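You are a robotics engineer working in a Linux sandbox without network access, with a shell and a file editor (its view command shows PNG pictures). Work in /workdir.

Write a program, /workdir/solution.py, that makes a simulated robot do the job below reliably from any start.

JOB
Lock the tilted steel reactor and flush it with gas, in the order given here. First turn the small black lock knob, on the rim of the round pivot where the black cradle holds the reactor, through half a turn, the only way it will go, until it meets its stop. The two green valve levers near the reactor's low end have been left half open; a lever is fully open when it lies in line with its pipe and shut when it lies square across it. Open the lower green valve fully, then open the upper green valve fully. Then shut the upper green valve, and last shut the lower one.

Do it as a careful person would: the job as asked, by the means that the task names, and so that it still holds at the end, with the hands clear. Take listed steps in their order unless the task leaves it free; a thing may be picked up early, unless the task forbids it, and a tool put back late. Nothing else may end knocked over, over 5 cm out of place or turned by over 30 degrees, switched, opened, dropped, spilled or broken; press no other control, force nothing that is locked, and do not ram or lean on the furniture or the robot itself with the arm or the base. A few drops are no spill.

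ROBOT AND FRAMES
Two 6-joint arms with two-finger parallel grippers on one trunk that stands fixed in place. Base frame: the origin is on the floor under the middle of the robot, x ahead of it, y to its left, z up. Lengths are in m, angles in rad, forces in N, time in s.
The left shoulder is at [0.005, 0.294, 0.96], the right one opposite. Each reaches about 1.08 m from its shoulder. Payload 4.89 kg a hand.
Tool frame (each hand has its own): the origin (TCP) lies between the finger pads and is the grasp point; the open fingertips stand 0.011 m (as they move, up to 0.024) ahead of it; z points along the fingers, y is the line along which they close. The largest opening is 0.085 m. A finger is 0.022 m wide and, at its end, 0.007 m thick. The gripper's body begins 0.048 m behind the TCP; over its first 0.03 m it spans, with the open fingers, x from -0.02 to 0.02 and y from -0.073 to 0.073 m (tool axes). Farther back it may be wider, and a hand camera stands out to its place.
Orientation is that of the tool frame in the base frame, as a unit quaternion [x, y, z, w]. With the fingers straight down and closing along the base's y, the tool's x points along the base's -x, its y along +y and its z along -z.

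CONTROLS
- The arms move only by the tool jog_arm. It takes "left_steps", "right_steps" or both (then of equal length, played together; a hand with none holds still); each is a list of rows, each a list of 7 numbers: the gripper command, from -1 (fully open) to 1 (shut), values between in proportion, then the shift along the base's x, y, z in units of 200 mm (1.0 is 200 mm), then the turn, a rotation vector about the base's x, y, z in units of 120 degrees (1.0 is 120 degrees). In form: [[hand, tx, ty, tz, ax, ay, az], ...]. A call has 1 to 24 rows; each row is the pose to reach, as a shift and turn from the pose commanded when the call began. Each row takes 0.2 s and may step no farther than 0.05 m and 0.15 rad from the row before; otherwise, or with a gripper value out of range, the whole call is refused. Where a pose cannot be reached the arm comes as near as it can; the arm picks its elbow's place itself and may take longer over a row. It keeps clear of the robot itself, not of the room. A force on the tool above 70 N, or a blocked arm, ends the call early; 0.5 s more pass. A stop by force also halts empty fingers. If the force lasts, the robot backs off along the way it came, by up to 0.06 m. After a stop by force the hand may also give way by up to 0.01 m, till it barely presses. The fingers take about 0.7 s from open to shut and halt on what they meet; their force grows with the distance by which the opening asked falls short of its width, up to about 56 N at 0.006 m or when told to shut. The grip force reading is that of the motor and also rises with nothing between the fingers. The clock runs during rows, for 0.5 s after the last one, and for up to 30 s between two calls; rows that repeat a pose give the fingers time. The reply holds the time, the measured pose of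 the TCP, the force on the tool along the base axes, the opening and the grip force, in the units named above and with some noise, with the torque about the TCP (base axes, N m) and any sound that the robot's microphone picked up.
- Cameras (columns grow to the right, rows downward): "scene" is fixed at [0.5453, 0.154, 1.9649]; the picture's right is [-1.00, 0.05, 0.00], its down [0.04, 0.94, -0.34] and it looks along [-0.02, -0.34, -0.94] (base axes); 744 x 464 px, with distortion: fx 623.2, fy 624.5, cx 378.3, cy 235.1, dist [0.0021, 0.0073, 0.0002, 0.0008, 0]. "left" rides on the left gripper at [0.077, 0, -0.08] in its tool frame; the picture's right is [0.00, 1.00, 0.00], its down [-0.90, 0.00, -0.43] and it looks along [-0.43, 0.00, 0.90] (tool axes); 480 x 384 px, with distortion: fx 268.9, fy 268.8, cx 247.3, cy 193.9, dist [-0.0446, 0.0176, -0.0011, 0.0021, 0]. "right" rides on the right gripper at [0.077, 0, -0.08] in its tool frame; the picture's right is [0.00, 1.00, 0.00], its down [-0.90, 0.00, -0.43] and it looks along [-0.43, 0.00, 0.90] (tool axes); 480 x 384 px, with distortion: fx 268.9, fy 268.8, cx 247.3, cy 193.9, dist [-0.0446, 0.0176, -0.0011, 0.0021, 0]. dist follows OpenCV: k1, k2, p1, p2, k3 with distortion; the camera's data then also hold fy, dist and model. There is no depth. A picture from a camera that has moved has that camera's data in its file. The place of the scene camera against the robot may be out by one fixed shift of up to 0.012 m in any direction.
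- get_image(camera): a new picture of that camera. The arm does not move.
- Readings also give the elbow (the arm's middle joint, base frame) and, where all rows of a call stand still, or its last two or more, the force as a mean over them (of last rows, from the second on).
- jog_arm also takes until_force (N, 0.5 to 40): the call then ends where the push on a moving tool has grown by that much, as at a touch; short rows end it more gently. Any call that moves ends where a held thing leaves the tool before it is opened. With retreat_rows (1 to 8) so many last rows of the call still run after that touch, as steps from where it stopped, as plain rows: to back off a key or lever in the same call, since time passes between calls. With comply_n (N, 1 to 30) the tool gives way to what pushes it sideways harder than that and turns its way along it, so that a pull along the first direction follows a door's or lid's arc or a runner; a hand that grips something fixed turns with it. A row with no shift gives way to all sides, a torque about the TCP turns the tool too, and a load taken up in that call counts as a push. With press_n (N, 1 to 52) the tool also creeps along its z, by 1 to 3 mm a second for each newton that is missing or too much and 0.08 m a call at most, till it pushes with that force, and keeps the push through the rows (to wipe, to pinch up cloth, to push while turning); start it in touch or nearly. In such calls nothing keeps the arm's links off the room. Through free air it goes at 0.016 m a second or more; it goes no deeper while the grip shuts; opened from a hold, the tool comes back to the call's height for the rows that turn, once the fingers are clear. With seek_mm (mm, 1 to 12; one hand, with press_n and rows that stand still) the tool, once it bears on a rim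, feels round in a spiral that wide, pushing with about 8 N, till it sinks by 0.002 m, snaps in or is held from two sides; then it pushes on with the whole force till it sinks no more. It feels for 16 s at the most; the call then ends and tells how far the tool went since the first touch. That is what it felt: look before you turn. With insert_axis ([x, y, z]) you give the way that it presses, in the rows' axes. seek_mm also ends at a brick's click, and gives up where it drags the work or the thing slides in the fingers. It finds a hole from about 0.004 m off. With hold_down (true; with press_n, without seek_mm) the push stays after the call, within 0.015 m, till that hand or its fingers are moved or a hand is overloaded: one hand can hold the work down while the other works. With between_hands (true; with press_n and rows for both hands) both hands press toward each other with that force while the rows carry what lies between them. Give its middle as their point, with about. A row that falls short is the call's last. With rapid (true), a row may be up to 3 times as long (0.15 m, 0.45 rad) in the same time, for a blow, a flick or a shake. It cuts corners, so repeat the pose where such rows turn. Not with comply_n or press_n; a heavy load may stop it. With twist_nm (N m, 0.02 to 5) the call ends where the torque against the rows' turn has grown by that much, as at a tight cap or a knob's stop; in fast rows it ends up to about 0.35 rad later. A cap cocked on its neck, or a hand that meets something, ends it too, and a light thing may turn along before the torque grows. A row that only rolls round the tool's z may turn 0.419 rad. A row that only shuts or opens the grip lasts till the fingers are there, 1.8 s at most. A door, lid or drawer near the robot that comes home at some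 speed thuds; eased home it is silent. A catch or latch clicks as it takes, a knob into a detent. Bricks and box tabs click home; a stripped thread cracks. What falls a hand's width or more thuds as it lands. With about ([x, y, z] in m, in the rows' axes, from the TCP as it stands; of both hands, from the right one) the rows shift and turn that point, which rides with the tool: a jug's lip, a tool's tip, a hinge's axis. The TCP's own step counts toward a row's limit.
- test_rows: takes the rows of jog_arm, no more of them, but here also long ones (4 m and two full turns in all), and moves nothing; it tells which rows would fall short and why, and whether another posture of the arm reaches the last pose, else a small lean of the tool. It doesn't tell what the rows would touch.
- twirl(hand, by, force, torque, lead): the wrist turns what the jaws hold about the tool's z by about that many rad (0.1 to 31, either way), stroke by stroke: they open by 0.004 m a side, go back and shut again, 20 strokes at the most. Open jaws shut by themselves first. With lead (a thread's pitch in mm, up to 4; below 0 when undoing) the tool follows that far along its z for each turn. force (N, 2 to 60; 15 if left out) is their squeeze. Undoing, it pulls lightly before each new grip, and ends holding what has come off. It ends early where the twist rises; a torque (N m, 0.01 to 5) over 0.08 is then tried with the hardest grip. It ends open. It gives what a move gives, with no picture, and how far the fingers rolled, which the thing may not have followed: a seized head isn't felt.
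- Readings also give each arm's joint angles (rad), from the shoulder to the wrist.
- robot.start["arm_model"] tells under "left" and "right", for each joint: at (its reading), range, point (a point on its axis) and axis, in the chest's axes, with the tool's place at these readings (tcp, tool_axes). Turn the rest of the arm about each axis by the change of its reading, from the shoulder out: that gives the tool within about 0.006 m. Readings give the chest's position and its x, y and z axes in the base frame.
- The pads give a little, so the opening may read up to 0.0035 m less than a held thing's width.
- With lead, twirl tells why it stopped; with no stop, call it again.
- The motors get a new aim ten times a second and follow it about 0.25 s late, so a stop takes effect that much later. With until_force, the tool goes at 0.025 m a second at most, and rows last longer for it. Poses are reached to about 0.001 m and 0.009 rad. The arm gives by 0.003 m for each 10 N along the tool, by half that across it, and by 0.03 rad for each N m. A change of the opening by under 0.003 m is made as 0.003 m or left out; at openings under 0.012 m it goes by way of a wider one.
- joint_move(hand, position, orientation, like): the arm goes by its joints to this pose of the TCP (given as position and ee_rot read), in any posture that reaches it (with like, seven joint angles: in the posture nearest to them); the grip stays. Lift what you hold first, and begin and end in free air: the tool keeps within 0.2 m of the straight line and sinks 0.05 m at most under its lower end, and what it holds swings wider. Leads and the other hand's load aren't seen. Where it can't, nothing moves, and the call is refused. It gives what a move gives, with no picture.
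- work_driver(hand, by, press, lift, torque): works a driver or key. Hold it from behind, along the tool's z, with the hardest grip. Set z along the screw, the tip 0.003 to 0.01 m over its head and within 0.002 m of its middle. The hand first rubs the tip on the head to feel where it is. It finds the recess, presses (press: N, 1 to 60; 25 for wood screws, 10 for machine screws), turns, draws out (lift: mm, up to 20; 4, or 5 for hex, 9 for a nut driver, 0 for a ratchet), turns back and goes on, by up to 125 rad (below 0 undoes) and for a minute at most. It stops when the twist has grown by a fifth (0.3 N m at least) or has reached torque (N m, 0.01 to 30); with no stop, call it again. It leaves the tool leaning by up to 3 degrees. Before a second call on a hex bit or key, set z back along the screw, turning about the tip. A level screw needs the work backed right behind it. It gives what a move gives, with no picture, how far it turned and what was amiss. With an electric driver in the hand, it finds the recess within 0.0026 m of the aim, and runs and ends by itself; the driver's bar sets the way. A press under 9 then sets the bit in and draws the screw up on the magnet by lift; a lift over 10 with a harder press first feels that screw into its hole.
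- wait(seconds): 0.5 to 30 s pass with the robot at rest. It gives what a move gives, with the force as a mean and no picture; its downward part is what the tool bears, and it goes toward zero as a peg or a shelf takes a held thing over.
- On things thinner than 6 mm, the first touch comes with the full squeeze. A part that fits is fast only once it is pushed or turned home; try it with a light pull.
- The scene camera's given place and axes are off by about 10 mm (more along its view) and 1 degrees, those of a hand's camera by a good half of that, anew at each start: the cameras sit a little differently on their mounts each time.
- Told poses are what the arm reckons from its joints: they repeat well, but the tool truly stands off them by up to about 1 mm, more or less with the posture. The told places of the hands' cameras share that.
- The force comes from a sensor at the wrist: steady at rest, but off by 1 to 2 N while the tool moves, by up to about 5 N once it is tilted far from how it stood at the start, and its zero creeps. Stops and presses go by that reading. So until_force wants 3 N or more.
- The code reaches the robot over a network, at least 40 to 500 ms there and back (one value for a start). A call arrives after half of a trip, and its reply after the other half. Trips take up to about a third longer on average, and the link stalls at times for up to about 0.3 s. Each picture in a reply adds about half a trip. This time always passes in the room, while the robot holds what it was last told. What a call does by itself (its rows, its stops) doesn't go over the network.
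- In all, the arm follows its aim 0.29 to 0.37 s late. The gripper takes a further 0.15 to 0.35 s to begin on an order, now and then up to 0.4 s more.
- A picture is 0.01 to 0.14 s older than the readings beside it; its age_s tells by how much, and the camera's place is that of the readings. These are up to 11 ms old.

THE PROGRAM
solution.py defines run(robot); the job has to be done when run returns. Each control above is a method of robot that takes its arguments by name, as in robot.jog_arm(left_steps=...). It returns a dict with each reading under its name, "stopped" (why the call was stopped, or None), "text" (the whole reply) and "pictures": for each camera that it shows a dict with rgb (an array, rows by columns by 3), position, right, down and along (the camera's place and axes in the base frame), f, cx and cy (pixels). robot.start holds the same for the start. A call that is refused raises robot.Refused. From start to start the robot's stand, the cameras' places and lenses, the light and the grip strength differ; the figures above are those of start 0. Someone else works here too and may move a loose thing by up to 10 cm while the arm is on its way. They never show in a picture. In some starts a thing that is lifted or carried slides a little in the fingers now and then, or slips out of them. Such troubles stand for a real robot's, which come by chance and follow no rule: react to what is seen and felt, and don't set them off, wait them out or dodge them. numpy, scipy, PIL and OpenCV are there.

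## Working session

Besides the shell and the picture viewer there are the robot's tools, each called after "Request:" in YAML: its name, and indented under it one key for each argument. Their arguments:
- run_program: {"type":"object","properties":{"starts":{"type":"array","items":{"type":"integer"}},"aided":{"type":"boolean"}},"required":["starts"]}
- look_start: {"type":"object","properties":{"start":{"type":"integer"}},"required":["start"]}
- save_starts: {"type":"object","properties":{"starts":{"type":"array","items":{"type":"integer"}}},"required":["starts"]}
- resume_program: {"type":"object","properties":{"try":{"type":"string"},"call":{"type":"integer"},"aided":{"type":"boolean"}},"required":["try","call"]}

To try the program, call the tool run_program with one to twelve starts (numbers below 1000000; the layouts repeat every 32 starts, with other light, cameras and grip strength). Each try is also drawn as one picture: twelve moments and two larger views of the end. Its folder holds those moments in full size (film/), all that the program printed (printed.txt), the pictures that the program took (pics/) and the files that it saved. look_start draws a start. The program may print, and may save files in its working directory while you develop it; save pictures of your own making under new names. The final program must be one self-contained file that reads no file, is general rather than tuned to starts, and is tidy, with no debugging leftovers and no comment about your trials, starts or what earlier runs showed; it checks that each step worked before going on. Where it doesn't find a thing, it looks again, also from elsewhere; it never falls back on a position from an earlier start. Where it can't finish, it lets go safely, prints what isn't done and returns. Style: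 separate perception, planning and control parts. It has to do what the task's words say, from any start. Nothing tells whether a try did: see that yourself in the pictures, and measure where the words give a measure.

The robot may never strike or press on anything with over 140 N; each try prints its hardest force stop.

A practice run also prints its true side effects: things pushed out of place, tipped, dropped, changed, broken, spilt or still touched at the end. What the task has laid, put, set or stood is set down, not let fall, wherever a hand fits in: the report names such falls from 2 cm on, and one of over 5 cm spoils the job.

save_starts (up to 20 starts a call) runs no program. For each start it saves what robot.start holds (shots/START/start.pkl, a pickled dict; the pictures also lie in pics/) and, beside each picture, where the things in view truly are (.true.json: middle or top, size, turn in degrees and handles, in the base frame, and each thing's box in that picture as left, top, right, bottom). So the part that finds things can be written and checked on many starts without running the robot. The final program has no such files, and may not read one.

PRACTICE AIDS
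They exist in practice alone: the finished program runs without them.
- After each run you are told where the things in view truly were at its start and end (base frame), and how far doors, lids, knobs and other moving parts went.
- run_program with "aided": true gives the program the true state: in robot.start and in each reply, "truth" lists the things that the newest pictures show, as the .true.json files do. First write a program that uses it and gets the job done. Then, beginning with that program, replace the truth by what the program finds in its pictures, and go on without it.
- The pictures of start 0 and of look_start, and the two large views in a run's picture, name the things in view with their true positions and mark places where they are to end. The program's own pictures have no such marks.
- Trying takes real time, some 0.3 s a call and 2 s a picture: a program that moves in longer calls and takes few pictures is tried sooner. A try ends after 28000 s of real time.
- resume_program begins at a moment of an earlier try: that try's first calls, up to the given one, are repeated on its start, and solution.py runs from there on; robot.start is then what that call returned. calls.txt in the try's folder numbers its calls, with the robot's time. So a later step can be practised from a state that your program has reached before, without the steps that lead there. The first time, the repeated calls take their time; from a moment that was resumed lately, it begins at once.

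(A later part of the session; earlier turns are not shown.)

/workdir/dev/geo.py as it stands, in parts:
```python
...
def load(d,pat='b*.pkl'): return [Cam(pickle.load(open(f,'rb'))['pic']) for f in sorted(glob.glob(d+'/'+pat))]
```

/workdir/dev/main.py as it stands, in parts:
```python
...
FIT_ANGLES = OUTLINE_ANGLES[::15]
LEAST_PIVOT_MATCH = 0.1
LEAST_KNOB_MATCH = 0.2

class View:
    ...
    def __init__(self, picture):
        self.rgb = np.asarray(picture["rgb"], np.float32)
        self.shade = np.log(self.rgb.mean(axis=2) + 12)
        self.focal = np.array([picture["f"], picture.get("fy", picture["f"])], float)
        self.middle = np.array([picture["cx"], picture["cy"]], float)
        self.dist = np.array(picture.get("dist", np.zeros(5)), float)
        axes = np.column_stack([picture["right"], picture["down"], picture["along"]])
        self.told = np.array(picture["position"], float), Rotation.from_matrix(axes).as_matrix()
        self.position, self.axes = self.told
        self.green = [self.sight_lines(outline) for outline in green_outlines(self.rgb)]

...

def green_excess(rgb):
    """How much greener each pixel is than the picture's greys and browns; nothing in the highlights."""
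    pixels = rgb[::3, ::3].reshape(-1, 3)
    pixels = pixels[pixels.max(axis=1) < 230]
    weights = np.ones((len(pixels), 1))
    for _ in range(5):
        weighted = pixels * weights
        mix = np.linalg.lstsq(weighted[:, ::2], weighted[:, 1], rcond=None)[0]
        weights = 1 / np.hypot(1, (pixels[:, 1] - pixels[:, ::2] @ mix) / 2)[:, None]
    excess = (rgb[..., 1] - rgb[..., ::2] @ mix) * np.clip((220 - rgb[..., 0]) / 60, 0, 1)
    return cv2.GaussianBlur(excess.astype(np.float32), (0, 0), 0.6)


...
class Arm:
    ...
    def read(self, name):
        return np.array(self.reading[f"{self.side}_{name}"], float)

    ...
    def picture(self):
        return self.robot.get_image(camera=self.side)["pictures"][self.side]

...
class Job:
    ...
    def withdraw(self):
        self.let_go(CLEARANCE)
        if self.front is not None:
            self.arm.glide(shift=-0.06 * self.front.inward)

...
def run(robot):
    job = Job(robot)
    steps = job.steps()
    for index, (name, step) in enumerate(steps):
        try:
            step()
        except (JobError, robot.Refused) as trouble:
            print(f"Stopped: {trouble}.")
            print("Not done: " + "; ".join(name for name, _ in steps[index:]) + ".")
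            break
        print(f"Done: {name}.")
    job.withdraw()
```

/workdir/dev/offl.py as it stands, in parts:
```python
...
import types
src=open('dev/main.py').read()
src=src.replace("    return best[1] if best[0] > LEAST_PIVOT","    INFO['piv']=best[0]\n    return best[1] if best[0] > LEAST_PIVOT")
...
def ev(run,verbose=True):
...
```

View /workdir/runs/013_start4/film.png

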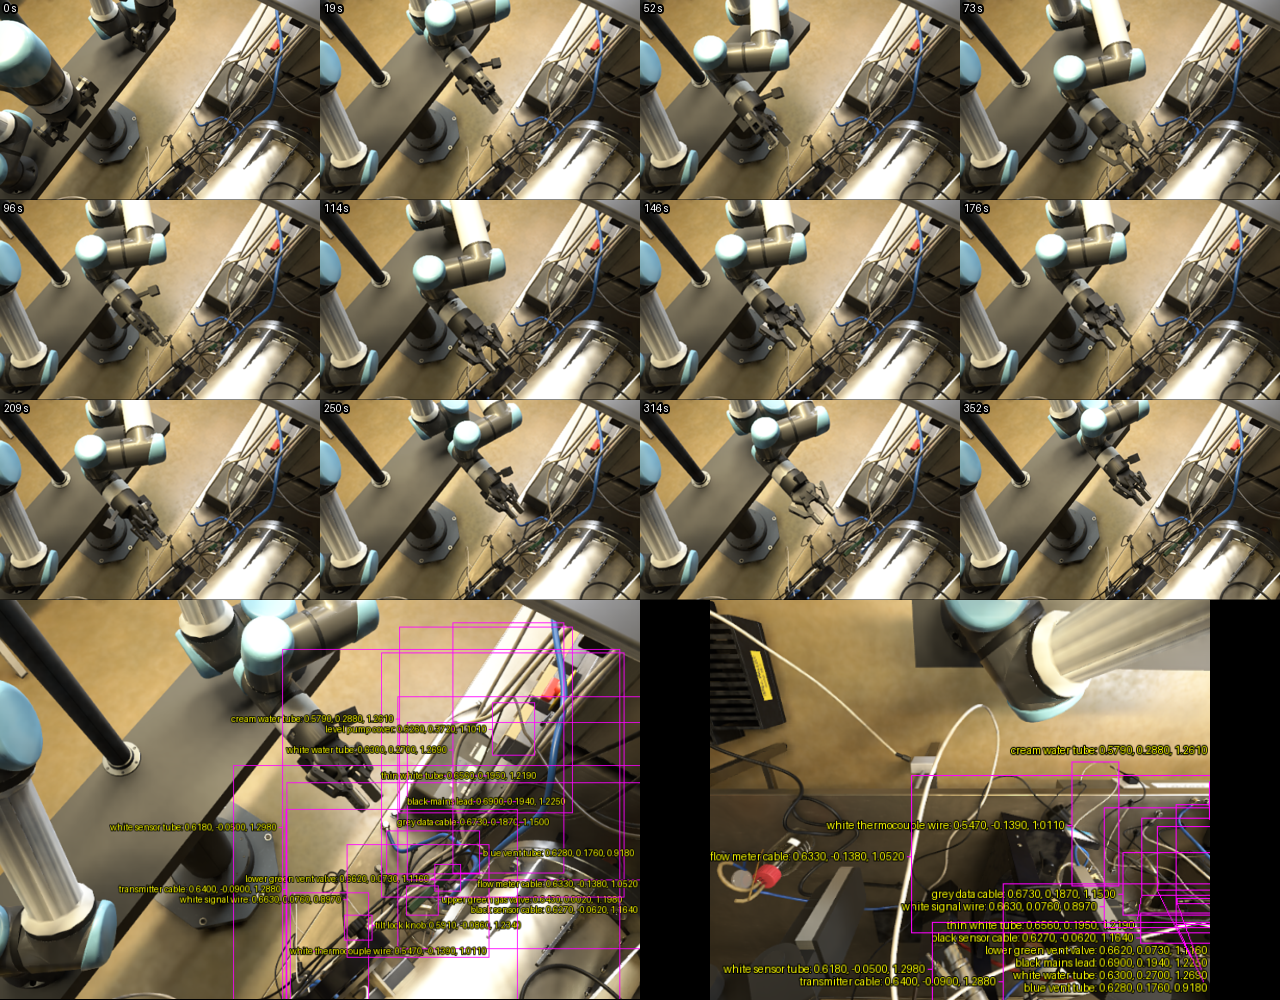

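```bash
cd /workdir && for s in 1 2 3 4; do echo == $s; grep -E "twist|stopped" runs/013_start$s/log.txt | cut -c1-150; done; echo; sed -n '18,75p' runs/013_start4/log.txt | cut -c1-130
```

```text
== 1
80.2 jog_arm {'twist_nm': 0.6} F[-2.4, -5.7, 2.3] T[-0.07, 0.0, 1.55] w0.0288 g55.4 q6=-0.354 
211.9 jog_arm {'twist_nm': 1.8} F[-2.5, -6.8, 1.4] T[-0.39, -0.14, 0.96] w0.0207 g56.0 q6=-0.915 
215.3 jog_arm {'twist_nm': 0.4} F[-1.3, -5.3, 2.6] T[0.16, 0.1, 0.77] w0.0207 g55.2 q6=-1.075 stopped in row 14 (left hand): the torque grew by the am
244.3 jog_arm {'twist_nm': 1.8} F[-0.9, -5.6, 0.3] T[0.22, 0.22, 0.03] w0.0207 g55.3 q6=0.131 
247.4 jog_arm {'twist_nm': 0.4} F[-2.1, -6.4, 1.6] T[0.08, 0.59, 1.45] w0.0207 g55.6 q6=0.253 stopped in row 10 (left hand): the torque grew by the am
279.6 jog_arm {'twist_nm': 1.8} F[-1.2, -7.1, 2.5] T[-0.27, 0.19, 0.64] w0.0207 g55.8 q6=-1.248 
283.8 jog_arm {'twist_nm': 0.4} F[-0.4, -4.0, 2.4] T[0.17, -0.33, 0.66] w0.0207 g55.8 q6=-1.386 stopped in row 12 (left hand): the torque grew by the 
315.8 jog_arm {'twist_nm': 1.8} F[-1.6, -9.0, -2.1] T[0.2, 0.16, 0.48] w0.0207 g55.4 q6=0.461 
318.4 jog_arm {'twist_nm': 0.4} F[-1.3, -5.9, 0.3] T[-0.2, 0.21, 0.74] w0.0207 g55.9 q6=0.571 stopped in row 10 (left hand): the torque grew by the am
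== 2
77.1 jog_arm {'twist_nm': 0.6} F[1.9, 8.2, 1.8] T[-0.06, 0.09, -0.19] w0.0288 g53.9 q6=-0.344 
202.8 jog_arm {'twist_nm': 1.8} F[3.1, 0.8, 3.1] T[-0.32, -0.14, 0.31] w0.0209 g53.8 q6=-0.927 
206.1 jog_arm {'twist_nm': 0.4} F[1.9, 0.9, 2.2] T[0.04, -0.34, 0.03] w0.0209 g53.3 q6=-1.084 stopped in row 13 (left hand): the torque grew by the am
234.3 jog_arm {'twist_nm': 1.8} F[3.4, 3.6, 5.4] T[0.37, -0.02, 0.05] w0.0209 g54.3 q6=0.124 
237.0 jog_arm {'twist_nm': 0.4} F[1.6, -0.2, 4.4] T[-0.07, 0.28, 0.6] w0.0209 g54.1 q6=0.243 stopped in row 10 (left hand): the torque grew by the amo
268.0 jog_arm {'twist_nm': 1.8} F[3.7, 2.9, 2.5] T[-0.25, -0.35, 0.18] w0.0209 g53.8 q6=-1.244 
271.2 jog_arm {'twist_nm': 0.4} F[1.6, 0.0, 1.9] T[0.21, -0.28, -0.01] w0.0209 g53.6 q6=-1.398 stopped in row 13 (left hand): the torque grew by the a
302.6 jog_arm {'twist_nm': 1.8} F[3.1, 3.0, 3.1] T[0.4, -0.1, 0.04] w0.0209 g53.5 q6=0.45 
305.6 jog_arm {'twist_nm': 0.4} F[2.2, -0.1, 2.2] T[0.0, 0.14, 0.24] w0.0209 g53.8 q6=0.588 stopped in row 12 (left hand): the torque grew by the amou
== 3
77.1 jog_arm {'twist_nm': 0.6} F[-1.4, -0.9, 1.4] T[0.03, -0.22, 1.0] w0.0289 g54.4 q6=-0.353 
262.6 jog_arm {'twist_nm': 1.8} F[-3.1, -3.9, 0.9] T[-0.28, -0.38, 0.4] w0.0209 g54.2 q6=-0.925 
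267.0 jog_arm {'twist_nm': 0.4} F[-2.0, 0.0, 0.9] T[-0.01, -0.47, 0.26] w0.0209 g53.6 q6=-1.11 stopped in row 15 (left hand): the torque grew by the a
295.0 jog_arm {'twist_nm': 1.8} F[-1.7, -1.7, -3.7] T[0.3, 0.01, -0.06] w0.0209 g53.7 q6=0.138 
297.6 jog_arm {'twist_nm': 0.4} F[-1.8, -2.2, -0.7] T[0.14, 0.43, 0.9] w0.0209 g54.0 q6=0.239 stopped in row 9 (left hand): the torque grew by the amo
328.2 jog_arm {'twist_nm': 1.8} F[-4.1, -3.7, 0.9] T[-0.4, -0.32, 0.26] w0.0209 g54.3 q6=-1.243 
333.6 jog_arm {'twist_nm': 0.4} F[-4.0, -3.2, 2.0] T[-0.37, 0.49, 0.02] w0.0213 g54.6 q6=-1.461 
365.3 jog_arm {'twist_nm': 1.8} F[-2.3, -8.4, -8.2] T[0.27, -0.02, -0.19] w0.0209 g54.1 q6=0.45 
368.0 jog_arm {'twist_nm': 0.4} F[-1.5, -1.0, -1.0] T[0.1, 0.61, 0.57] w0.0209 g54.2 q6=0.56 stopped in row 10 (left hand): the torque grew by the amo
== 4
78.2 jog_arm {'twist_nm': 0.6} F[-1.5, 6.9, 1.0] T[-0.12, -0.28, 0.65] w0.0288 g43.6 q6=-0.353 
235.8 jog_arm {'twist_nm': 1.8} F[-0.6, 3.1, 1.4] T[-0.23, 0.43, -0.45] w0.0208 g43.9 q6=-0.92 
240.8 jog_arm {'twist_nm': 0.4} F[-0.9, 2.0, 4.0] T[-0.53, 0.3, -0.14] w0.0208 g44.2 q6=-1.138 
268.9 jog_arm {'twist_nm': 1.8} F[-1.4, 3.1, 0.2] T[0.23, -0.13, -0.47] w0.0208 g43.7 q6=0.134 
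271.5 jog_arm {'twist_nm': 0.4} F[-1.2, 2.8, 0.5] T[-0.29, 0.06, -0.55] w0.0208 g43.7 q6=0.246 stopped in row 10 (left hand): the torque grew by the a
302.9 jog_arm {'twist_nm': 1.8} F[-2.8, 0.5, 1.5] T[-0.45, -0.24, -0.09] w0.0208 g44.3 q6=-1.237 
306.5 jog_arm {'twist_nm': 0.4} F[-0.3, 2.8, 1.4] T[0.04, -0.56, -0.19] w0.0208 g43.5 q6=-1.389 stopped in row 13 (left hand): the torque grew by the 
337.8 jog_arm {'twist_nm': 1.8} F[-0.6, 1.4, -2.2] T[0.28, 0.02, -0.29] w0.0208 g44.3 q6=0.461 
341.4 jog_arm {'twist_nm': 0.4} F[-0.5, 3.2, 0.0] T[-0.07, -0.34, -0.71] w0.0208 g43.8 q6=0.567 stopped in row 9 (left hand): the torque grew by the a

59.9 jog_arm {} F[-0.7, 3.0, 1.0] T[-0.01, 0.06, -0.24] w0.0852 g0.1 q6=-0.007 
63.4 jog_arm {} F[-0.4, 3.2, 1.5] T[0.01, 0.12, -0.28] w0.0852 g0.1 q6=-1.23 
66.8 jog_arm {} F[-0.6, 2.9, 1.2] T[0.01, 0.1, -0.25] w0.0852 g0.1 q6=-0.003 
68.8 jog_arm {} F[-0.2, 3.0, 0.8] T[-0.02, 0.03, -0.26] w0.0432 g0.0 q6=-0.003 
69.9 jog_arm {} F[-1.1, 3.2, 0.6] T[-0.02, 0.02, -0.25] w0.0432 g0.0 q6=-0.003 
73.3 jog_arm {'until_force': 15} F[-1.2, 3.3, 0.9] T[0.0, 0.04, -0.27] w0.0432 g0.0 q6=-0.003 
75.4 jog_arm {} F[0.0, 5.6, 0.9] T[-0.01, 0.09, -1.06] w0.0288 g43.7 q6=-0.003 
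78.2 jog_arm {'twist_nm': 0.6} F[-1.5, 6.9, 1.0] T[-0.12, -0.28, 0.65] w0.0288 g43.6 q6=-0.353 
82.2 jog_arm {} F[-0.1, 2.6, 7.7] T[-0.15, 0.84, 0.4] w0.0288 g43.9 q6=-2.18 
84.5 jog_arm {} F[-1.1, 3.3, 0.5] T[-0.02, 0.0, -0.27] w0.0428 g0.0 q6=-2.182 
86.3 jog_arm {} F[-0.1, 2.9, 1.2] T[0.01, 0.09, -0.26] w0.0428 g0.0 q6=-2.182 
89.0 jog_arm {} F[-0.2, 3.4, 1.2] T[0.01, 0.09, -0.3] w0.0428 g0.1 q6=-1.229 
92.3 jog_arm {} F[-1.0, 4.4, 0.9] T[-0.01, 0.06, -0.42] w0.0428 g0.1 q6=-0.003 
95.7 jog_arm {} F[-1.1, 3.6, 0.9] T[-0.02, 0.05, -0.31] w0.0428 g0.1 q6=1.216 
99.8 jog_arm {} F[-0.6, 3.6, 1.1] T[0.0, 0.08, -0.35] w0.0428 g0.1 q6=2.791 
101.2 jog_arm {} F[-0.5, 4.2, 0.8] T[0.0, 0.05, -0.42] w0.0428 g0.0 q6=2.789 
102.2 jog_arm {} F[-0.8, 3.4, 1.2] T[0.0, 0.08, -0.29] w0.0428 g0.1 q6=2.789 
105.7 jog_arm {'until_force': 15} F[-1.0, 3.4, 1.2] T[-0.01, 0.09, -0.3] w0.0428 g0.1 q6=2.789 
107.7 jog_arm {} F[-1.7, 2.2, 0.9] T[-0.01, 0.05, -0.43] w0.0296 g43.1 q6=2.791 
111.5 jog_arm {} F[-0.6, 1.6, 6.8] T[-0.73, 0.11, -0.68] w0.03 g43.7 q6=-2.772 
113.8 jog_arm {} F[-0.3, 3.5, 0.8] T[-0.01, 0.03, -0.34] w0.0428 g0.0 q6=-2.777 
115.6 jog_arm {} F[-0.3, 3.7, 0.9] T[0.0, 0.05, -0.35] w0.0428 g0.1 q6=-2.798 
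119.2 jog_arm {} F[-0.6, 3.2, 0.7] T[-0.01, 0.04, -0.28] w0.0428 g0.0 q6=-1.222 
122.6 jog_arm {} F[-1.0, 3.0, 0.9] T[-0.02, 0.06, -0.23] w0.0428 g0.1 q6=-0.005 
126.0 jog_arm {} F[-0.5, 3.3, 0.8] T[-0.02, 0.03, -0.29] w0.0428 g0.1 q6=1.223 
130.0 jog_arm {} F[-0.8, 3.2, 0.5] T[-0.02, -0.01, -0.27] w0.0428 g0.0 q6=2.794 
131.5 jog_arm {} F[-0.6, 3.6, 0.3] T[-0.02, -0.02, -0.33] w0.0428 g0.0 q6=2.794 
132.5 jog_arm {} F[-1.0, 3.5, 0.7] T[-0.02, 0.02, -0.3] w0.0428 g0.1 q6=2.794 
135.9 jog_arm {'until_force': 15} F[-1.3, 3.8, 1.1] T[0.0, 0.09, -0.33] w0.0428 g0.0 q6=2.794 
137.8 jog_arm {} F[-2.4, 0.9, 1.4] T[-0.01, -0.04, 0.71] w0.03 g43.6 q6=2.791 
141.6 jog_arm {} F[-0.3, 2.3, 3.7] T[-0.82, 0.33, -0.59] w0.03 g44.2 q6=-2.765 
143.9 jog_arm {} F[-0.7, 3.8, 1.1] T[0.0, 0.08, -0.37] w0.0428 g0.1 q6=-2.77 
145.7 jog_arm {} F[-0.2, 3.5, 1.0] T[0.0, 0.07, -0.34] w0.0428 g0.2 q6=-2.791 
149.3 jog_arm {} F[-0.9, 3.4, 0.9] T[0.01, 0.05, -0.3] w0.0428 g0.0 q6=-1.222 
152.7 jog_arm {} F[-0.7, 3.3, 1.2] T[0.0, 0.09, -0.3] w0.0428 g0.0 q6=0.0 
156.1 jog_arm {} F[-0.5, 3.7, 0.6] T[-0.02, 0.01, -0.35] w0.0428 g0.1 q6=1.227 
160.1 jog_arm {} F[-0.7, 2.8, 0.8] T[-0.01, 0.04, -0.23] w0.0428 g0.0 q6=2.796 
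161.6 jog_arm {} F[-0.4, 2.9, 0.7] T[-0.02, 0.02, -0.24] w0.0428 g0.1 q6=2.794 
162.6 jog_arm {} F[-1.1, 3.6, 0.8] T[-0.01, 0.03, -0.32] w0.0428 g0.0 q6=2.794 
166.0 jog_arm {'until_force': 15} F[-1.9, 3.5, 1.4] T[0.0, 0.11, -0.27] w0.0428 g0.1 q6=2.794 
168.1 jog_arm {} F[-1.1, 3.9, 1.3] T[0.04, 0.19, -1.0] w0.03 g44.0 q6=2.793 
171.9 jog_arm {} F[-0.4, 1.3, 1.2] T[-0.85, 0.59, 0.03] w0.03 g43.5 q6=-2.763 
173.7 jog_arm {} F[-0.6, 3.6, 1.1] T[0.01, 0.08, -0.32] w0.0428 g0.0 q6=-2.793 
175.6 jog_arm {} F[0.1, 3.2, 1.0] T[0.01, 0.06, -0.32] w0.0428 g0.1 q6=-2.793 
179.2 jog_arm {} F[0.0, 3.0, 0.9] T[0.0, 0.05, -0.28] w0.0428 g0.0 q6=-1.223 
182.6 jog_arm {} F[-0.8, 3.3, 1.0] T[-0.01, 0.05, -0.29] w0.0428 g0.1 q6=0.002 
186.0 jog_arm {} F[-0.8, 3.5, 0.8] T[-0.01, 0.04, -0.32] w0.0428 g0.1 q6=1.22 
190.0 jog_arm {} F[-0.7, 3.0, 1.4] T[0.02, 0.11, -0.25] w0.0428 g0.1 q6=2.796 
191.4 jog_arm {} F[-0.6, 3.1, 1.4] T[0.02, 0.11, -0.26] w0.0428 g0.0 q6=2.794 
192.5 jog_arm {} F[-0.9, 3.2, 1.1] T[-0.01, 0.08, -0.26] w0.0428 g0.1 q6=2.794 
195.9 jog_arm {'until_force': 15} F[-0.7, 3.5, 1.1] T[0.0, 0.08, -0.3] w0.0428 g0.0 q6=2.794 
197.9 jog_arm {} F[-0.1, 4.8, 1.8] T[0.04, 0.28, -1.1] w0.03 g43.8 q6=2.794 
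201.8 jog_arm {} F[-1.7, 2.5, 1.8] T[-0.83, 0.51, -0.06] w0.03 g43.9 q6=-2.763 
203.8 jog_arm {} F[-0.5, 2.9, 1.5] T[0.02, 0.13, -0.25] w0.0436 g0.0 q6=-2.791 
205.7 jog_arm {} F[-0.6, 3.2, 1.5] T[0.02, 0.13, -0.27] w0.0436 g0.0 q6=-2.791 
209.3 jog_arm {} F[-0.9, 3.4, 1.3] T[0.01, 0.1, -0.3] w0.0436 g0.1 q6=-1.218 
212.7 jog_arm {} F[-1.1, 3.2, 0.9] T[-0.02, 0.04, -0.25] w0.0436 g0.0 q6=0.003 
216.1 jog_arm {} F[-0.7, 3.5, 0.6] T[-0.02, 0.01, -0.31] w0.0436 g0.1 q6=1.223 
```

```bash
cd /workdir && python3 - <<'E'
import pickle,numpy as np,cv2,sys
for s in range(16):
    st=pickle.load(open(f'shots/{s}/start.pkl','rb'))
    o=f"{s:2d} "
    for c in ('left','right'):
        rgb=np.asarray(st['pictures'][c]['rgb'],np.float32)
        r,g,b=cv2.split(cv2.GaussianBlur(rgb,(0,0),0.6)); gr=(g-np.maximum(r,b))/(g+25)
        fin=rgb[340:380,20:60].reshape(-1,3)
        o+=f"{c} mean{rgb.mean((0,1)).round(0)} fin{np.median(fin,0)} sd{np.std(rgb[340:380,20:60,1]-cv2.GaussianBlur(rgb[340:380,20:60,1],(0,0),2)):.1f} g>{(gr>0.06).mean():.4f} p99 {np.percentile(gr,99):.3f} | "
    print(o)
E
python3 dev/offl.py runs/013_start{1,2,3,4}
```

```text
 0 left mean[113. 100.  76.] fin[49. 44. 36.] sd3.5 g>0.0034 p99 0.007 | right mean[92. 76. 54.] fin[38. 31. 22.] sd1.5 g>0.0012 p99 -0.033 | 
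 1 left mean[101.  83.  60.] fin[53. 45. 36.] sd2.5 g>0.0042 p99 -0.022 | right mean[114.  91.  63.] fin[58. 46. 32.] sd2.9 g>0.0017 p99 -0.040 | 
 2 left mean[101.  83.  62.] fin[39.  32.5 25. ] sd2.5 g>0.0026 p99 -0.035 | right mean[107.  82.  58.] fin[43. 32. 22.] sd1.9 g>0.0014 p99 -0.076 | 
 3 left mean[117.  96.  69.] fin[50. 42. 36.] sd2.4 g>0.0009 p99 -0.033 | right mean[107.  88.  63.] fin[41. 34. 25.] sd12.1 g>0.0016 p99 -0.034 | 
 4 left mean[104.  96.  75.] fin[46. 47. 46.] sd2.9 g>0.0026 p99 0.017 | right mean[108.  95.  71.] fin[56. 50. 37.] sd6.1 g>0.0015 p99 0.014 | 
 5 left mean[99. 82. 59.] fin[49. 42. 33.] sd1.3 g>0.0023 p99 -0.020 | right mean[99. 80. 57.] fin[46. 38. 28.] sd4.2 g>0.0001 p99 -0.047 | 
 6 left mean[122. 105.  81.] fin[64. 56. 44.] sd2.0 g>0.0033 p99 -0.004 | right mean[89. 78. 58.] fin[37. 33. 28.] sd1.9 g>0.0004 p99 0.017 | 
 7 left mean[80. 69. 53.] fin[44. 41. 35.] sd2.3 g>0.0043 p99 0.007 | right mean[102.  83.  61.] fin[48. 39. 30.] sd16.5 g>0.0009 p99 -0.043 | 
 8 left mean[135. 111.  77.] fin[80. 69. 57.] sd7.4 g>0.0028 p99 -0.005 | right mean[112.  96.  69.] fin[48. 42. 31.] sd1.4 g>0.0020 p99 -0.003 | 
 9 left mean[111.  94.  70.] fin[61.5 55.  48. ] sd3.4 g>0.0026 p99 -0.028 | right mean[112.  99.  73.] fin[51. 46. 38.] sd5.3 g>0.0010 p99 0.002 | 
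10 left mean[112.  92.  64.] fin[52. 45. 36.] sd2.3 g>0.0036 p99 -0.025 | right mean[97. 81. 57.] fin[42. 36. 25.] sd2.0 g>0.0019 p99 -0.016 | 
11 left mean[120. 102.  75.] fin[67. 61. 51.] sd8.7 g>0.0023 p99 -0.011 | right mean[127. 109.  79.] fin[46. 39. 28.] sd1.1 g>0.0023 p99 -0.000 | 
12 left mean[127. 103.  77.] fin[63. 52. 40.] sd1.4 g>0.0023 p99 -0.035 | right mean[122. 104.  79.] fin[43.5 37.  28. ] sd1.6 g>0.0014 p99 -0.008 | 
13 left mean[101.  82.  56.] fin[58. 48. 34.] sd1.6 g>0.0021 p99 -0.029 | right mean[96. 76. 51.] fin[53. 44. 34.] sd15.7 g>0.0022 p99 -0.054 | 
14 left mean[102.  87.  62.] fin[54. 50. 43.] sd2.4 g>0.0023 p99 -0.003 | right mean[101.  85.  61.] fin[40. 34. 25.] sd1.7 g>0.0005 p99 -0.020 | 
15 left mean[94. 81. 59.] fin[49. 45. 37.] sd2.8 g>0.0014 p99 -0.003 | right mean[82. 70. 50.] fin[33. 29. 22.] sd4.3 g>0.0026 p99 0.006 | 
013_start1 k3 mis0.29 yaw-15.4 lo[ -1.6   0.6 -26.7] a77.0 L52.1 p-167 up[ -1.7   1.  -26.9] a58.1 L47.5 p94  ti[ -2.3   0.7 -27. ] ph36.4 piv0.32 knob0.61 tube[173, 108] knob-piv [-40.9 -17.3 -23.5]
   knob 55.8:-16.1(r1.97) 2.1:2.9(r1.93) 0.1:0.7(r1.88) -0.0:0.7(r2.00)
   lo 45:47(0.24) 45:46(0.39) 90:91(0.24) 90:91(0.24) 90:91(0.19) 90:91(0.32) 0:0(0.26) 0:0(0.27)
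   up 45:44(0.21) 45:44(0.31) 90:90(0.20) 90:89(0.21) 90:91(0.20) 90:89(0.18) 0:0(0.33) 0:0(0.34)
013_start2 k3 mis0.33 yaw-15.5 lo[  0.8   0.3 -27.4] a76.3 L52.2 p-167 up[  1.4   0.7 -27.7] a58.1 L47.5 p94  ti[  0.9  -0.3 -27.9] ph35.7 piv0.36 knob0.63 tube[152, 112] knob-piv [-40.7 -17.1 -23.3]
   knob 56.1:-15.5(r2.01) 1.6:1.1(r2.03) -0.0:-0.2(r2.07) -0.0:0.3(r2.02)
   lo 45:46(0.26) 45:46(0.38) 90:91(0.20) 90:91(0.33) 90:91(0.24) 90:90(0.30) 0:0(0.26) 0:1(0.19)
   up 45:44(0.20) 45:44(0.31) 90:90(0.17) 90:89(0.23) 90:90(0.18) 90:89(0.20) 0:0(0.30) 0:0(0.32)
013_start3 k3 mis0.31 yaw-15.1 lo[ -2.    0.7 -27.2] a76.5 L52.4 p-168 up[ -1.4   1.  -27.1] a58.6 L47.5 p93  ti[ -2.2   0.4 -27.5] ph37.3 piv0.31 knob0.60 tube[145, 84] knob-piv [-43.2 -16.5 -24.2]
   knob 55.7:-17.4(r1.82) 3.6:3.0(r1.96) 1.5:0.8(r1.96) 0.2:-0.2(r1.92) -0.0:-0.5(r1.91) -0.0:-0.3(r2.03)
   lo 45:46(0.16) 45:46(0.37) 90:90(0.32) 90:91(0.38) 90:91(0.35) 90:91(0.38) -0:1(0.27) -0:2(0.24)
   up 45:43(0.23) 45:43(0.32) 90:91(0.17) 90:89(0.14) 90:90(0.28) 90:88(0.16) -0:-1(0.35) -0:0(0.32)
013_start4 k3 mis0.31 yaw-15.5 lo[ -0.   1. -28.] a76.7 L51.9 p-169 up[ -0.    0.9 -28.2] a58.5 L47.1 p94  ti[ -0.9  -0.1 -27.2] ph36.8 piv0.35 knob0.60 tube[214, 168] knob-piv [-41.  -17.  -22.3]
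   knob 55.6:-17.1(r1.92) 4.9:5.0(r1.94) 1.5:1.9(r1.96) -0.0:0.2(r1.75) -0.0:0.2(r1.80)
   lo 45:46(0.27) 45:47(0.35) 90:91(0.31) 90:91(0.27) 90:92(0.27) 90:91(0.27) -0:0(0.18) -0:1(0.27)
   up 45:44(0.20) 45:44(0.34) 90:90(0.26) 90:89(0.23) 90:90(0.23) 90:88(0.19) 0:0(0.36) 0:0(0.31)
```

```bash
cd /workdir && cat > dev/stress.py <<'E'
import sys; sys.path.insert(0,'dev')
import offl, pickle, numpy as np, cv2, traceback
cv2.setNumThreads(1)
from multiprocessing import Pool
import io,contextlib
load=pickle.load
def one(a):
    run,gain,cast,blur,noise=a
    rng=np.random.default_rng(0)
    def pl(f):
        P=load(f)
        for p in P:
            im=np.asarray(p['pic']['rgb'],np.float32)*gain*np.array(cast,np.float32)
            if blur: im=cv2.GaussianBlur(im,(0,0),blur)
            im=im+rng.normal(0,noise,im.shape)
            p['pic']['rgb']=np.clip(im,0,255).astype(np.uint8)
        return P
    offl.pickle.load=pl
    b=io.StringIO()
    with contextlib.redirect_stdout(b):
        try: offl.ev(run)
        except Exception as e: print('FAIL',traceback.format_exc().splitlines()[-3:])
    import re
    return f"{a[1:]}\n"+re.sub(r'\((r?[\d.]+)\)','',b.getvalue())
C=[('runs/013_start4',1,(0.92,1.06,0.95),0,0),('runs/013_start4',1,(0.88,1,1.15),0,0),('runs/013_start3',1,(1.08,0.94,1.0),0,0),('runs/013_start3',1,(1.1,1,0.85),0,0),
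   ('runs/013_start1',0.6,(1,1,1),0,3),('runs/013_start3',1.45,(1,1,1),0,0),('runs/013_start2',1,(1,1,1),1.2,0),('runs/013_start2',1,(1,1,1),0,7)]
with Pool(4) as p:
    for r in p.map(one,C): print(r,end='')
E
nproc; OMP_NUM_THREADS=1 python3 dev/stress.py
```

```text
2
(1, (0.92, 1.06, 0.95), 0, 0)
runs/013_start4 no fit
(1, (0.88, 1, 1.15), 0, 0)
013_start4 k3 mis0.37 yaw-14.9 lo[  0.1   1.2 -28.1] a76.5 L51.9 p-173 up[ -0.3   0.6 -27.7] a58.1 L47.5 p94  ti[ -0.9   0.1 -27.6] ph35.4 piv0.35 knob0.59 tube[320, 286] knob-piv [-42.2 -16.5 -24.1]
   knob 55.6:-15.6 4.9:6.3 1.5:3.1 -0.0:1.4 -0.0:1.4
   lo 45:47 45:47 90:92 90:91 90:92 90:91 -0:0 -0:2
   up 45:44 45:44 90:91 90:89 90:90 90:89 0:0 0:1
(1, (1.08, 0.94, 1.0), 0, 0)
013_start3 k7 mis0.47 yaw-15.0 lo[ -2.8   2.2 -27.5] a76.0 L48.8 p-162 up[ -1.4   1.2 -27.2] a57.9 L45.5 p94  ti[ -2.6   0.7 -26.4] ph38.6 piv0.33 knob0.34 tube[61, 54] knob-piv [-42.7 -15.5 -23.2]
   knob 3.6:1.0 1.5:-1.1 0.2:-1.2 -0.0:-1.5 -0.0:-1.7
   lo 45:48 45:49 90:93 90:93 90:94 90:94 -0:3 -0:4
   up 45:44 45:44 90:91 90:89 90:92 90:89 -0:-1 -0:0
(1, (1.1, 1, 0.85), 0, 0)
FAIL ['    s+=f"{err(key,l.hub)} a{l.angle/DEG:.1f} L{(l.extents[a]+l.extents[(a+180)%360])*1000:.1f} p{pipe_angle(V[:n],front,l)/DEG:.0f} "', '                                                                                                 ~~~~~~~~~~~~~~~~~~~~~~~~~^~~~', "TypeError: unsupported operand type(s) for /: 'NoneType' and 'float'"]
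(0.6, (1, 1, 1), 0, 3)
013_start1 k3 mis0.43 yaw-15.3 lo[ -1.3   0.9 -27.2] a77.0 L52.1 p-166 up[ -1.7   0.9 -27.3] a58.8 L48.1 p94  ti[ -2.3   0.8 -27. ] ph38.0 piv0.31 knob0.60 tube[119, 80] knob-piv [-40.9 -17.1 -23.1]
   knob 55.8:-17.6 2.1:1.7 0.1:-0.5 -0.0:-0.7
   lo 45:47 45:47 90:92 90:92 90:91 90:92 0:1 0:2
   up 45:44 45:42 90:91 90:88 90:91 90:87 0:-1 0:1
(1.45, (1, 1, 1), 0, 0)
013_start3 k3 mis0.31 yaw-15.2 lo[ -1.8   0.6 -27.2] a76.7 L52.5 p-169 up[ -1.3   0.9 -27.1] a58.7 L47.4 p93  ti[ -1.7  -0.1 -27.6] ph35.9 piv0.31 knob0.58 tube[160, 102] knob-piv [-41.8 -16.9 -24.3]
   knob 55.7:-16.5 3.6:4.1 1.5:2.0 0.2:1.0 -0.0:0.5 -0.0:0.8
   lo 45:46 45:46 90:91 90:91 90:91 90:91 -0:1 -0:2
   up 45:43 45:44 90:91 90:89 90:90 90:89 -0:-1 -0:0
(1, (1, 1, 1), 1.2, 0)
013_start2 k3 mis0.31 yaw-15.6 lo[  0.6   0.4 -27.6] a76.4 L52.1 p-167 up[  1.4   0.7 -28. ] a58.0 L47.8 p95  ti[  0.4   0.1 -26.9] ph38.0 piv0.42 knob0.54 tube[117, 84] knob-piv [-41.1 -16.7 -21.8]
   knob 56.1:-17.4 1.6:0.4 -0.0:-1.3 -0.0:-1.0
   lo 45:46 45:46 90:91 90:91 90:91 90:91 0:0 0:1
   up 45:44 45:44 90:90 90:89 90:90 90:89 0:0 0:0
(1, (1, 1, 1), 0, 7)
013_start2 k3 mis0.50 yaw-15.0 lo[  1.2   1.8 -27.8] a76.7 L51.0 p-167 up[  1.2   0.3 -27.5] a57.3 L48.6 p92  ti[  0.9   0.1 -27. ] ph36.1 piv0.35 knob0.59 tube[155, 115] knob-piv [-41.8 -15.2 -23.7]
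   knob 56.1:-15.8 1.6:0.9 -0.0:-0.7 -0.0:0.4
   lo 45:45 45:47 90:92 90:92 90:93 90:92 0:0 0:1
   up 45:45 45:43 90:91 90:89 90:90 90:88 0:-2 0:-2
```

```bash
cd /workdir && python3 - <<'E'
import pickle,numpy as np
for r in ('012_start0','013_start1','013_start2','013_start3','013_start4'):
    P=pickle.load(open(f'runs/{r}/pics.pkl','rb')); o=[]
    for p in P:
        px=np.asarray(p['pic']['rgb'],float)[::3,::3].reshape(-1,3); px=px[px.max(1)<230]
        m=px.mean(0); o.append(m/m[1])
    o=np.array(o); print(r,o.mean(0).round(3),o.min(0).round(3),o.max(0).round(3))
E
```

```text
012_start0 [1.124 1.    0.792] [1.115 1.    0.777] [1.133 1.    0.811]
013_start1 [1.2   1.    0.746] [1.192 1.    0.73 ] [1.21 1.   0.76]
013_start2 [1.199 1.    0.772] [1.191 1.    0.758] [1.207 1.    0.788]
013_start3 [1.198 1.    0.765] [1.161 1.    0.74 ] [1.215 1.    0.806]
013_start4 [1.064 1.    0.82 ] [1.043 1.    0.797] [1.074 1.    0.852]
```

```bash
cd /workdir && python3 - <<'E'
s=open('dev/main.py').read()
def rep(a,b):
    global s
    assert s.count(a)==1,(a,s.count(a))
    s=s.replace(a,b)
rep('''        self.rgb = np.asarray(picture["rgb"], np.float32)
''','''        self.rgb = balanced(np.asarray(picture["rgb"], np.float32))
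''')
rep('''def green_excess(rgb):
    """How much greener each pixel is than the picture's greys and browns; nothing in the highlights."""
    pixels = rgb[::3, ::3].reshape(-1, 3)
    pixels = pixels[pixels.max(axis=1) < 230]
''','''def unclipped_pixels(rgb):
    pixels = rgb[::3, ::3].reshape(-1, 3)
    return pixels[pixels.max(axis=1) < 230]


def balanced(rgb):
    """The picture with a set mean hue, which takes out the camera's colour cast."""
    mean = unclipped_pixels(rgb).mean(axis=0)
    return rgb * (MEAN_HUE * mean[1] / mean).astype(np.float32)


def green_excess(rgb):
    """How much greener each pixel is than the picture's greys and browns; nothing in the highlights."""
    pixels = unclipped_pixels(rgb)
''')
rep('''LEAST_PIVOT_MATCH = 0.1
''','''MEAN_HUE = np.array([1.13, 1.0, 0.8])
LEAST_PIVOT_MATCH = 0.1
''')
rep('''    job.withdraw()
''','''    try:
        job.withdraw()
    except robot.Refused as trouble:
        print(f"Not done: drawing the hand clear ({trouble}).")
''')
open('dev/main.py','w').write(s)
E
OMP_NUM_THREADS=1 python3 dev/stress.py | head -20;  python3 dev/offl.py runs/013_start{1,4} | sed 's/([r0-9.]*)//g'; cat dev/main.py dev/hook.py > solution.py
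```

```text
(1, (0.92, 1.06, 0.95), 0, 0)
013_start4 k3 mis0.30 yaw-15.4 lo[  0.1   1.1 -27.9] a76.5 L51.6 p-168 up[  0.1   0.9 -28. ] a58.5 L47.0 p94  ti[ -0.6  -0.4 -27.5] ph35.4 piv0.35 knob0.60 tube[195, 148] knob-piv [-39.9 -17.3 -22.9]
   knob 55.6:-15.9 4.9:5.7 1.5:2.7 -0.0:1.2 -0.0:1.1
   lo 45:46 45:47 90:91 90:91 90:92 90:91 -0:0 -0:1
   up 45:44 45:44 90:91 90:89 90:90 90:89 0:0 0:1
(1, (0.88, 1, 1.15), 0, 0)
013_start4 k3 mis0.31 yaw-15.4 lo[  0.    1.  -27.9] a76.5 L51.5 p-168 up[  0.    1.  -28.1] a58.4 L46.8 p94  ti[ -0.9   0.1 -27.5] ph36.3 piv0.35 knob0.60 tube[191, 148] knob-piv [-41.2 -16.9 -22.7]
   knob 55.6:-16.4 4.9:5.5 1.5:2.4 -0.0:0.7 -0.0:0.8
   lo 45:46 45:47 90:92 90:91 90:92 90:91 -0:0 -0:1
   up 45:44 45:44 90:91 90:89 90:90 90:89 0:0 0:1
(1, (1.08, 0.94, 1.0), 0, 0)
013_start3 k3 mis0.31 yaw-15.3 lo[ -1.9   0.6 -27.4] a76.5 L52.5 p-169 up[ -1.4   1.  -27.5] a58.5 L48.0 p93  ti[ -2.3   0.4 -27.8] ph37.6 piv0.31 knob0.58 tube[165, 114] knob-piv [-42.2 -16.6 -23.8]
   knob 55.7:-17.7 3.6:2.7 1.5:0.6 0.2:-0.4 -0.0:-0.8 -0.0:-0.6
   lo 45:46 45:47 90:91 90:90 90:91 90:90 -0:1 -0:1
   up 45:44 45:43 90:91 90:89 90:91 90:89 -0:-1 -0:0
(1, (1.1, 1, 0.85), 0, 0)
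013_start3 k3 mis0.28 yaw-15.3 lo[ -1.8   0.6 -27.3] a76.7 L52.4 p-169 up[ -1.4   0.9 -27.4] a58.5 L47.9 p93  ti[ -2.3   0.5 -27.8] ph37.4 piv0.31 knob0.59 tube[172, 124] knob-piv [-42.2 -16.5 -24. ]
   knob 55.7:-17.4 3.6:3.0 1.5:0.9 0.2:-0.1 -0.0:-0.5 -0.0:-0.3
   lo 45:46 45:47 90:91 90:90 90:91 90:90 -0:1 -0:1
   up 45:44 45:44 90:91 90:89 90:91 90:89 -0:-1 -0:0
013_start1 k3 mis0.31 yaw-15.4 lo[ -1.7   0.7 -26.8] a76.8 L52.1 p-168 up[ -1.6   1.  -26.9] a58.3 L47.5 p94  ti[ -2.4   0.7 -26.9] ph37.0 piv0.32 knob0.61 tube[216, 147] knob-piv [-41.  -17.3 -23.4]
   knob 55.8:-16.7 2.1:2.3 0.1:0.2 -0.0:0.1
   lo 45:46 45:46 90:91 90:91 90:91 90:91 0:0 0:0
   up 45:44 45:43 90:90 90:89 90:91 90:89 0:0 0:0
013_start4 k3 mis0.32 yaw-15.4 lo[  0.1   1.1 -28. ] a76.6 L51.6 p-168 up[  0.1   1.  -28.2] a58.5 L47.0 p94  ti[ -0.9   0.1 -27.6] ph36.2 piv0.35 knob0.60 tube[185, 137] knob-piv [-40.2 -16.9 -22.7]
   knob 55.6:-16.2 4.9:5.6 1.5:2.5 -0.0:0.8 -0.0:0.8
   lo 45:46 45:47 90:91 90:91 90:92 90:91 -0:0 -0:1
   up 45:44 45:44 90:91 90:89 90:90 90:89 0:0 0:1
```

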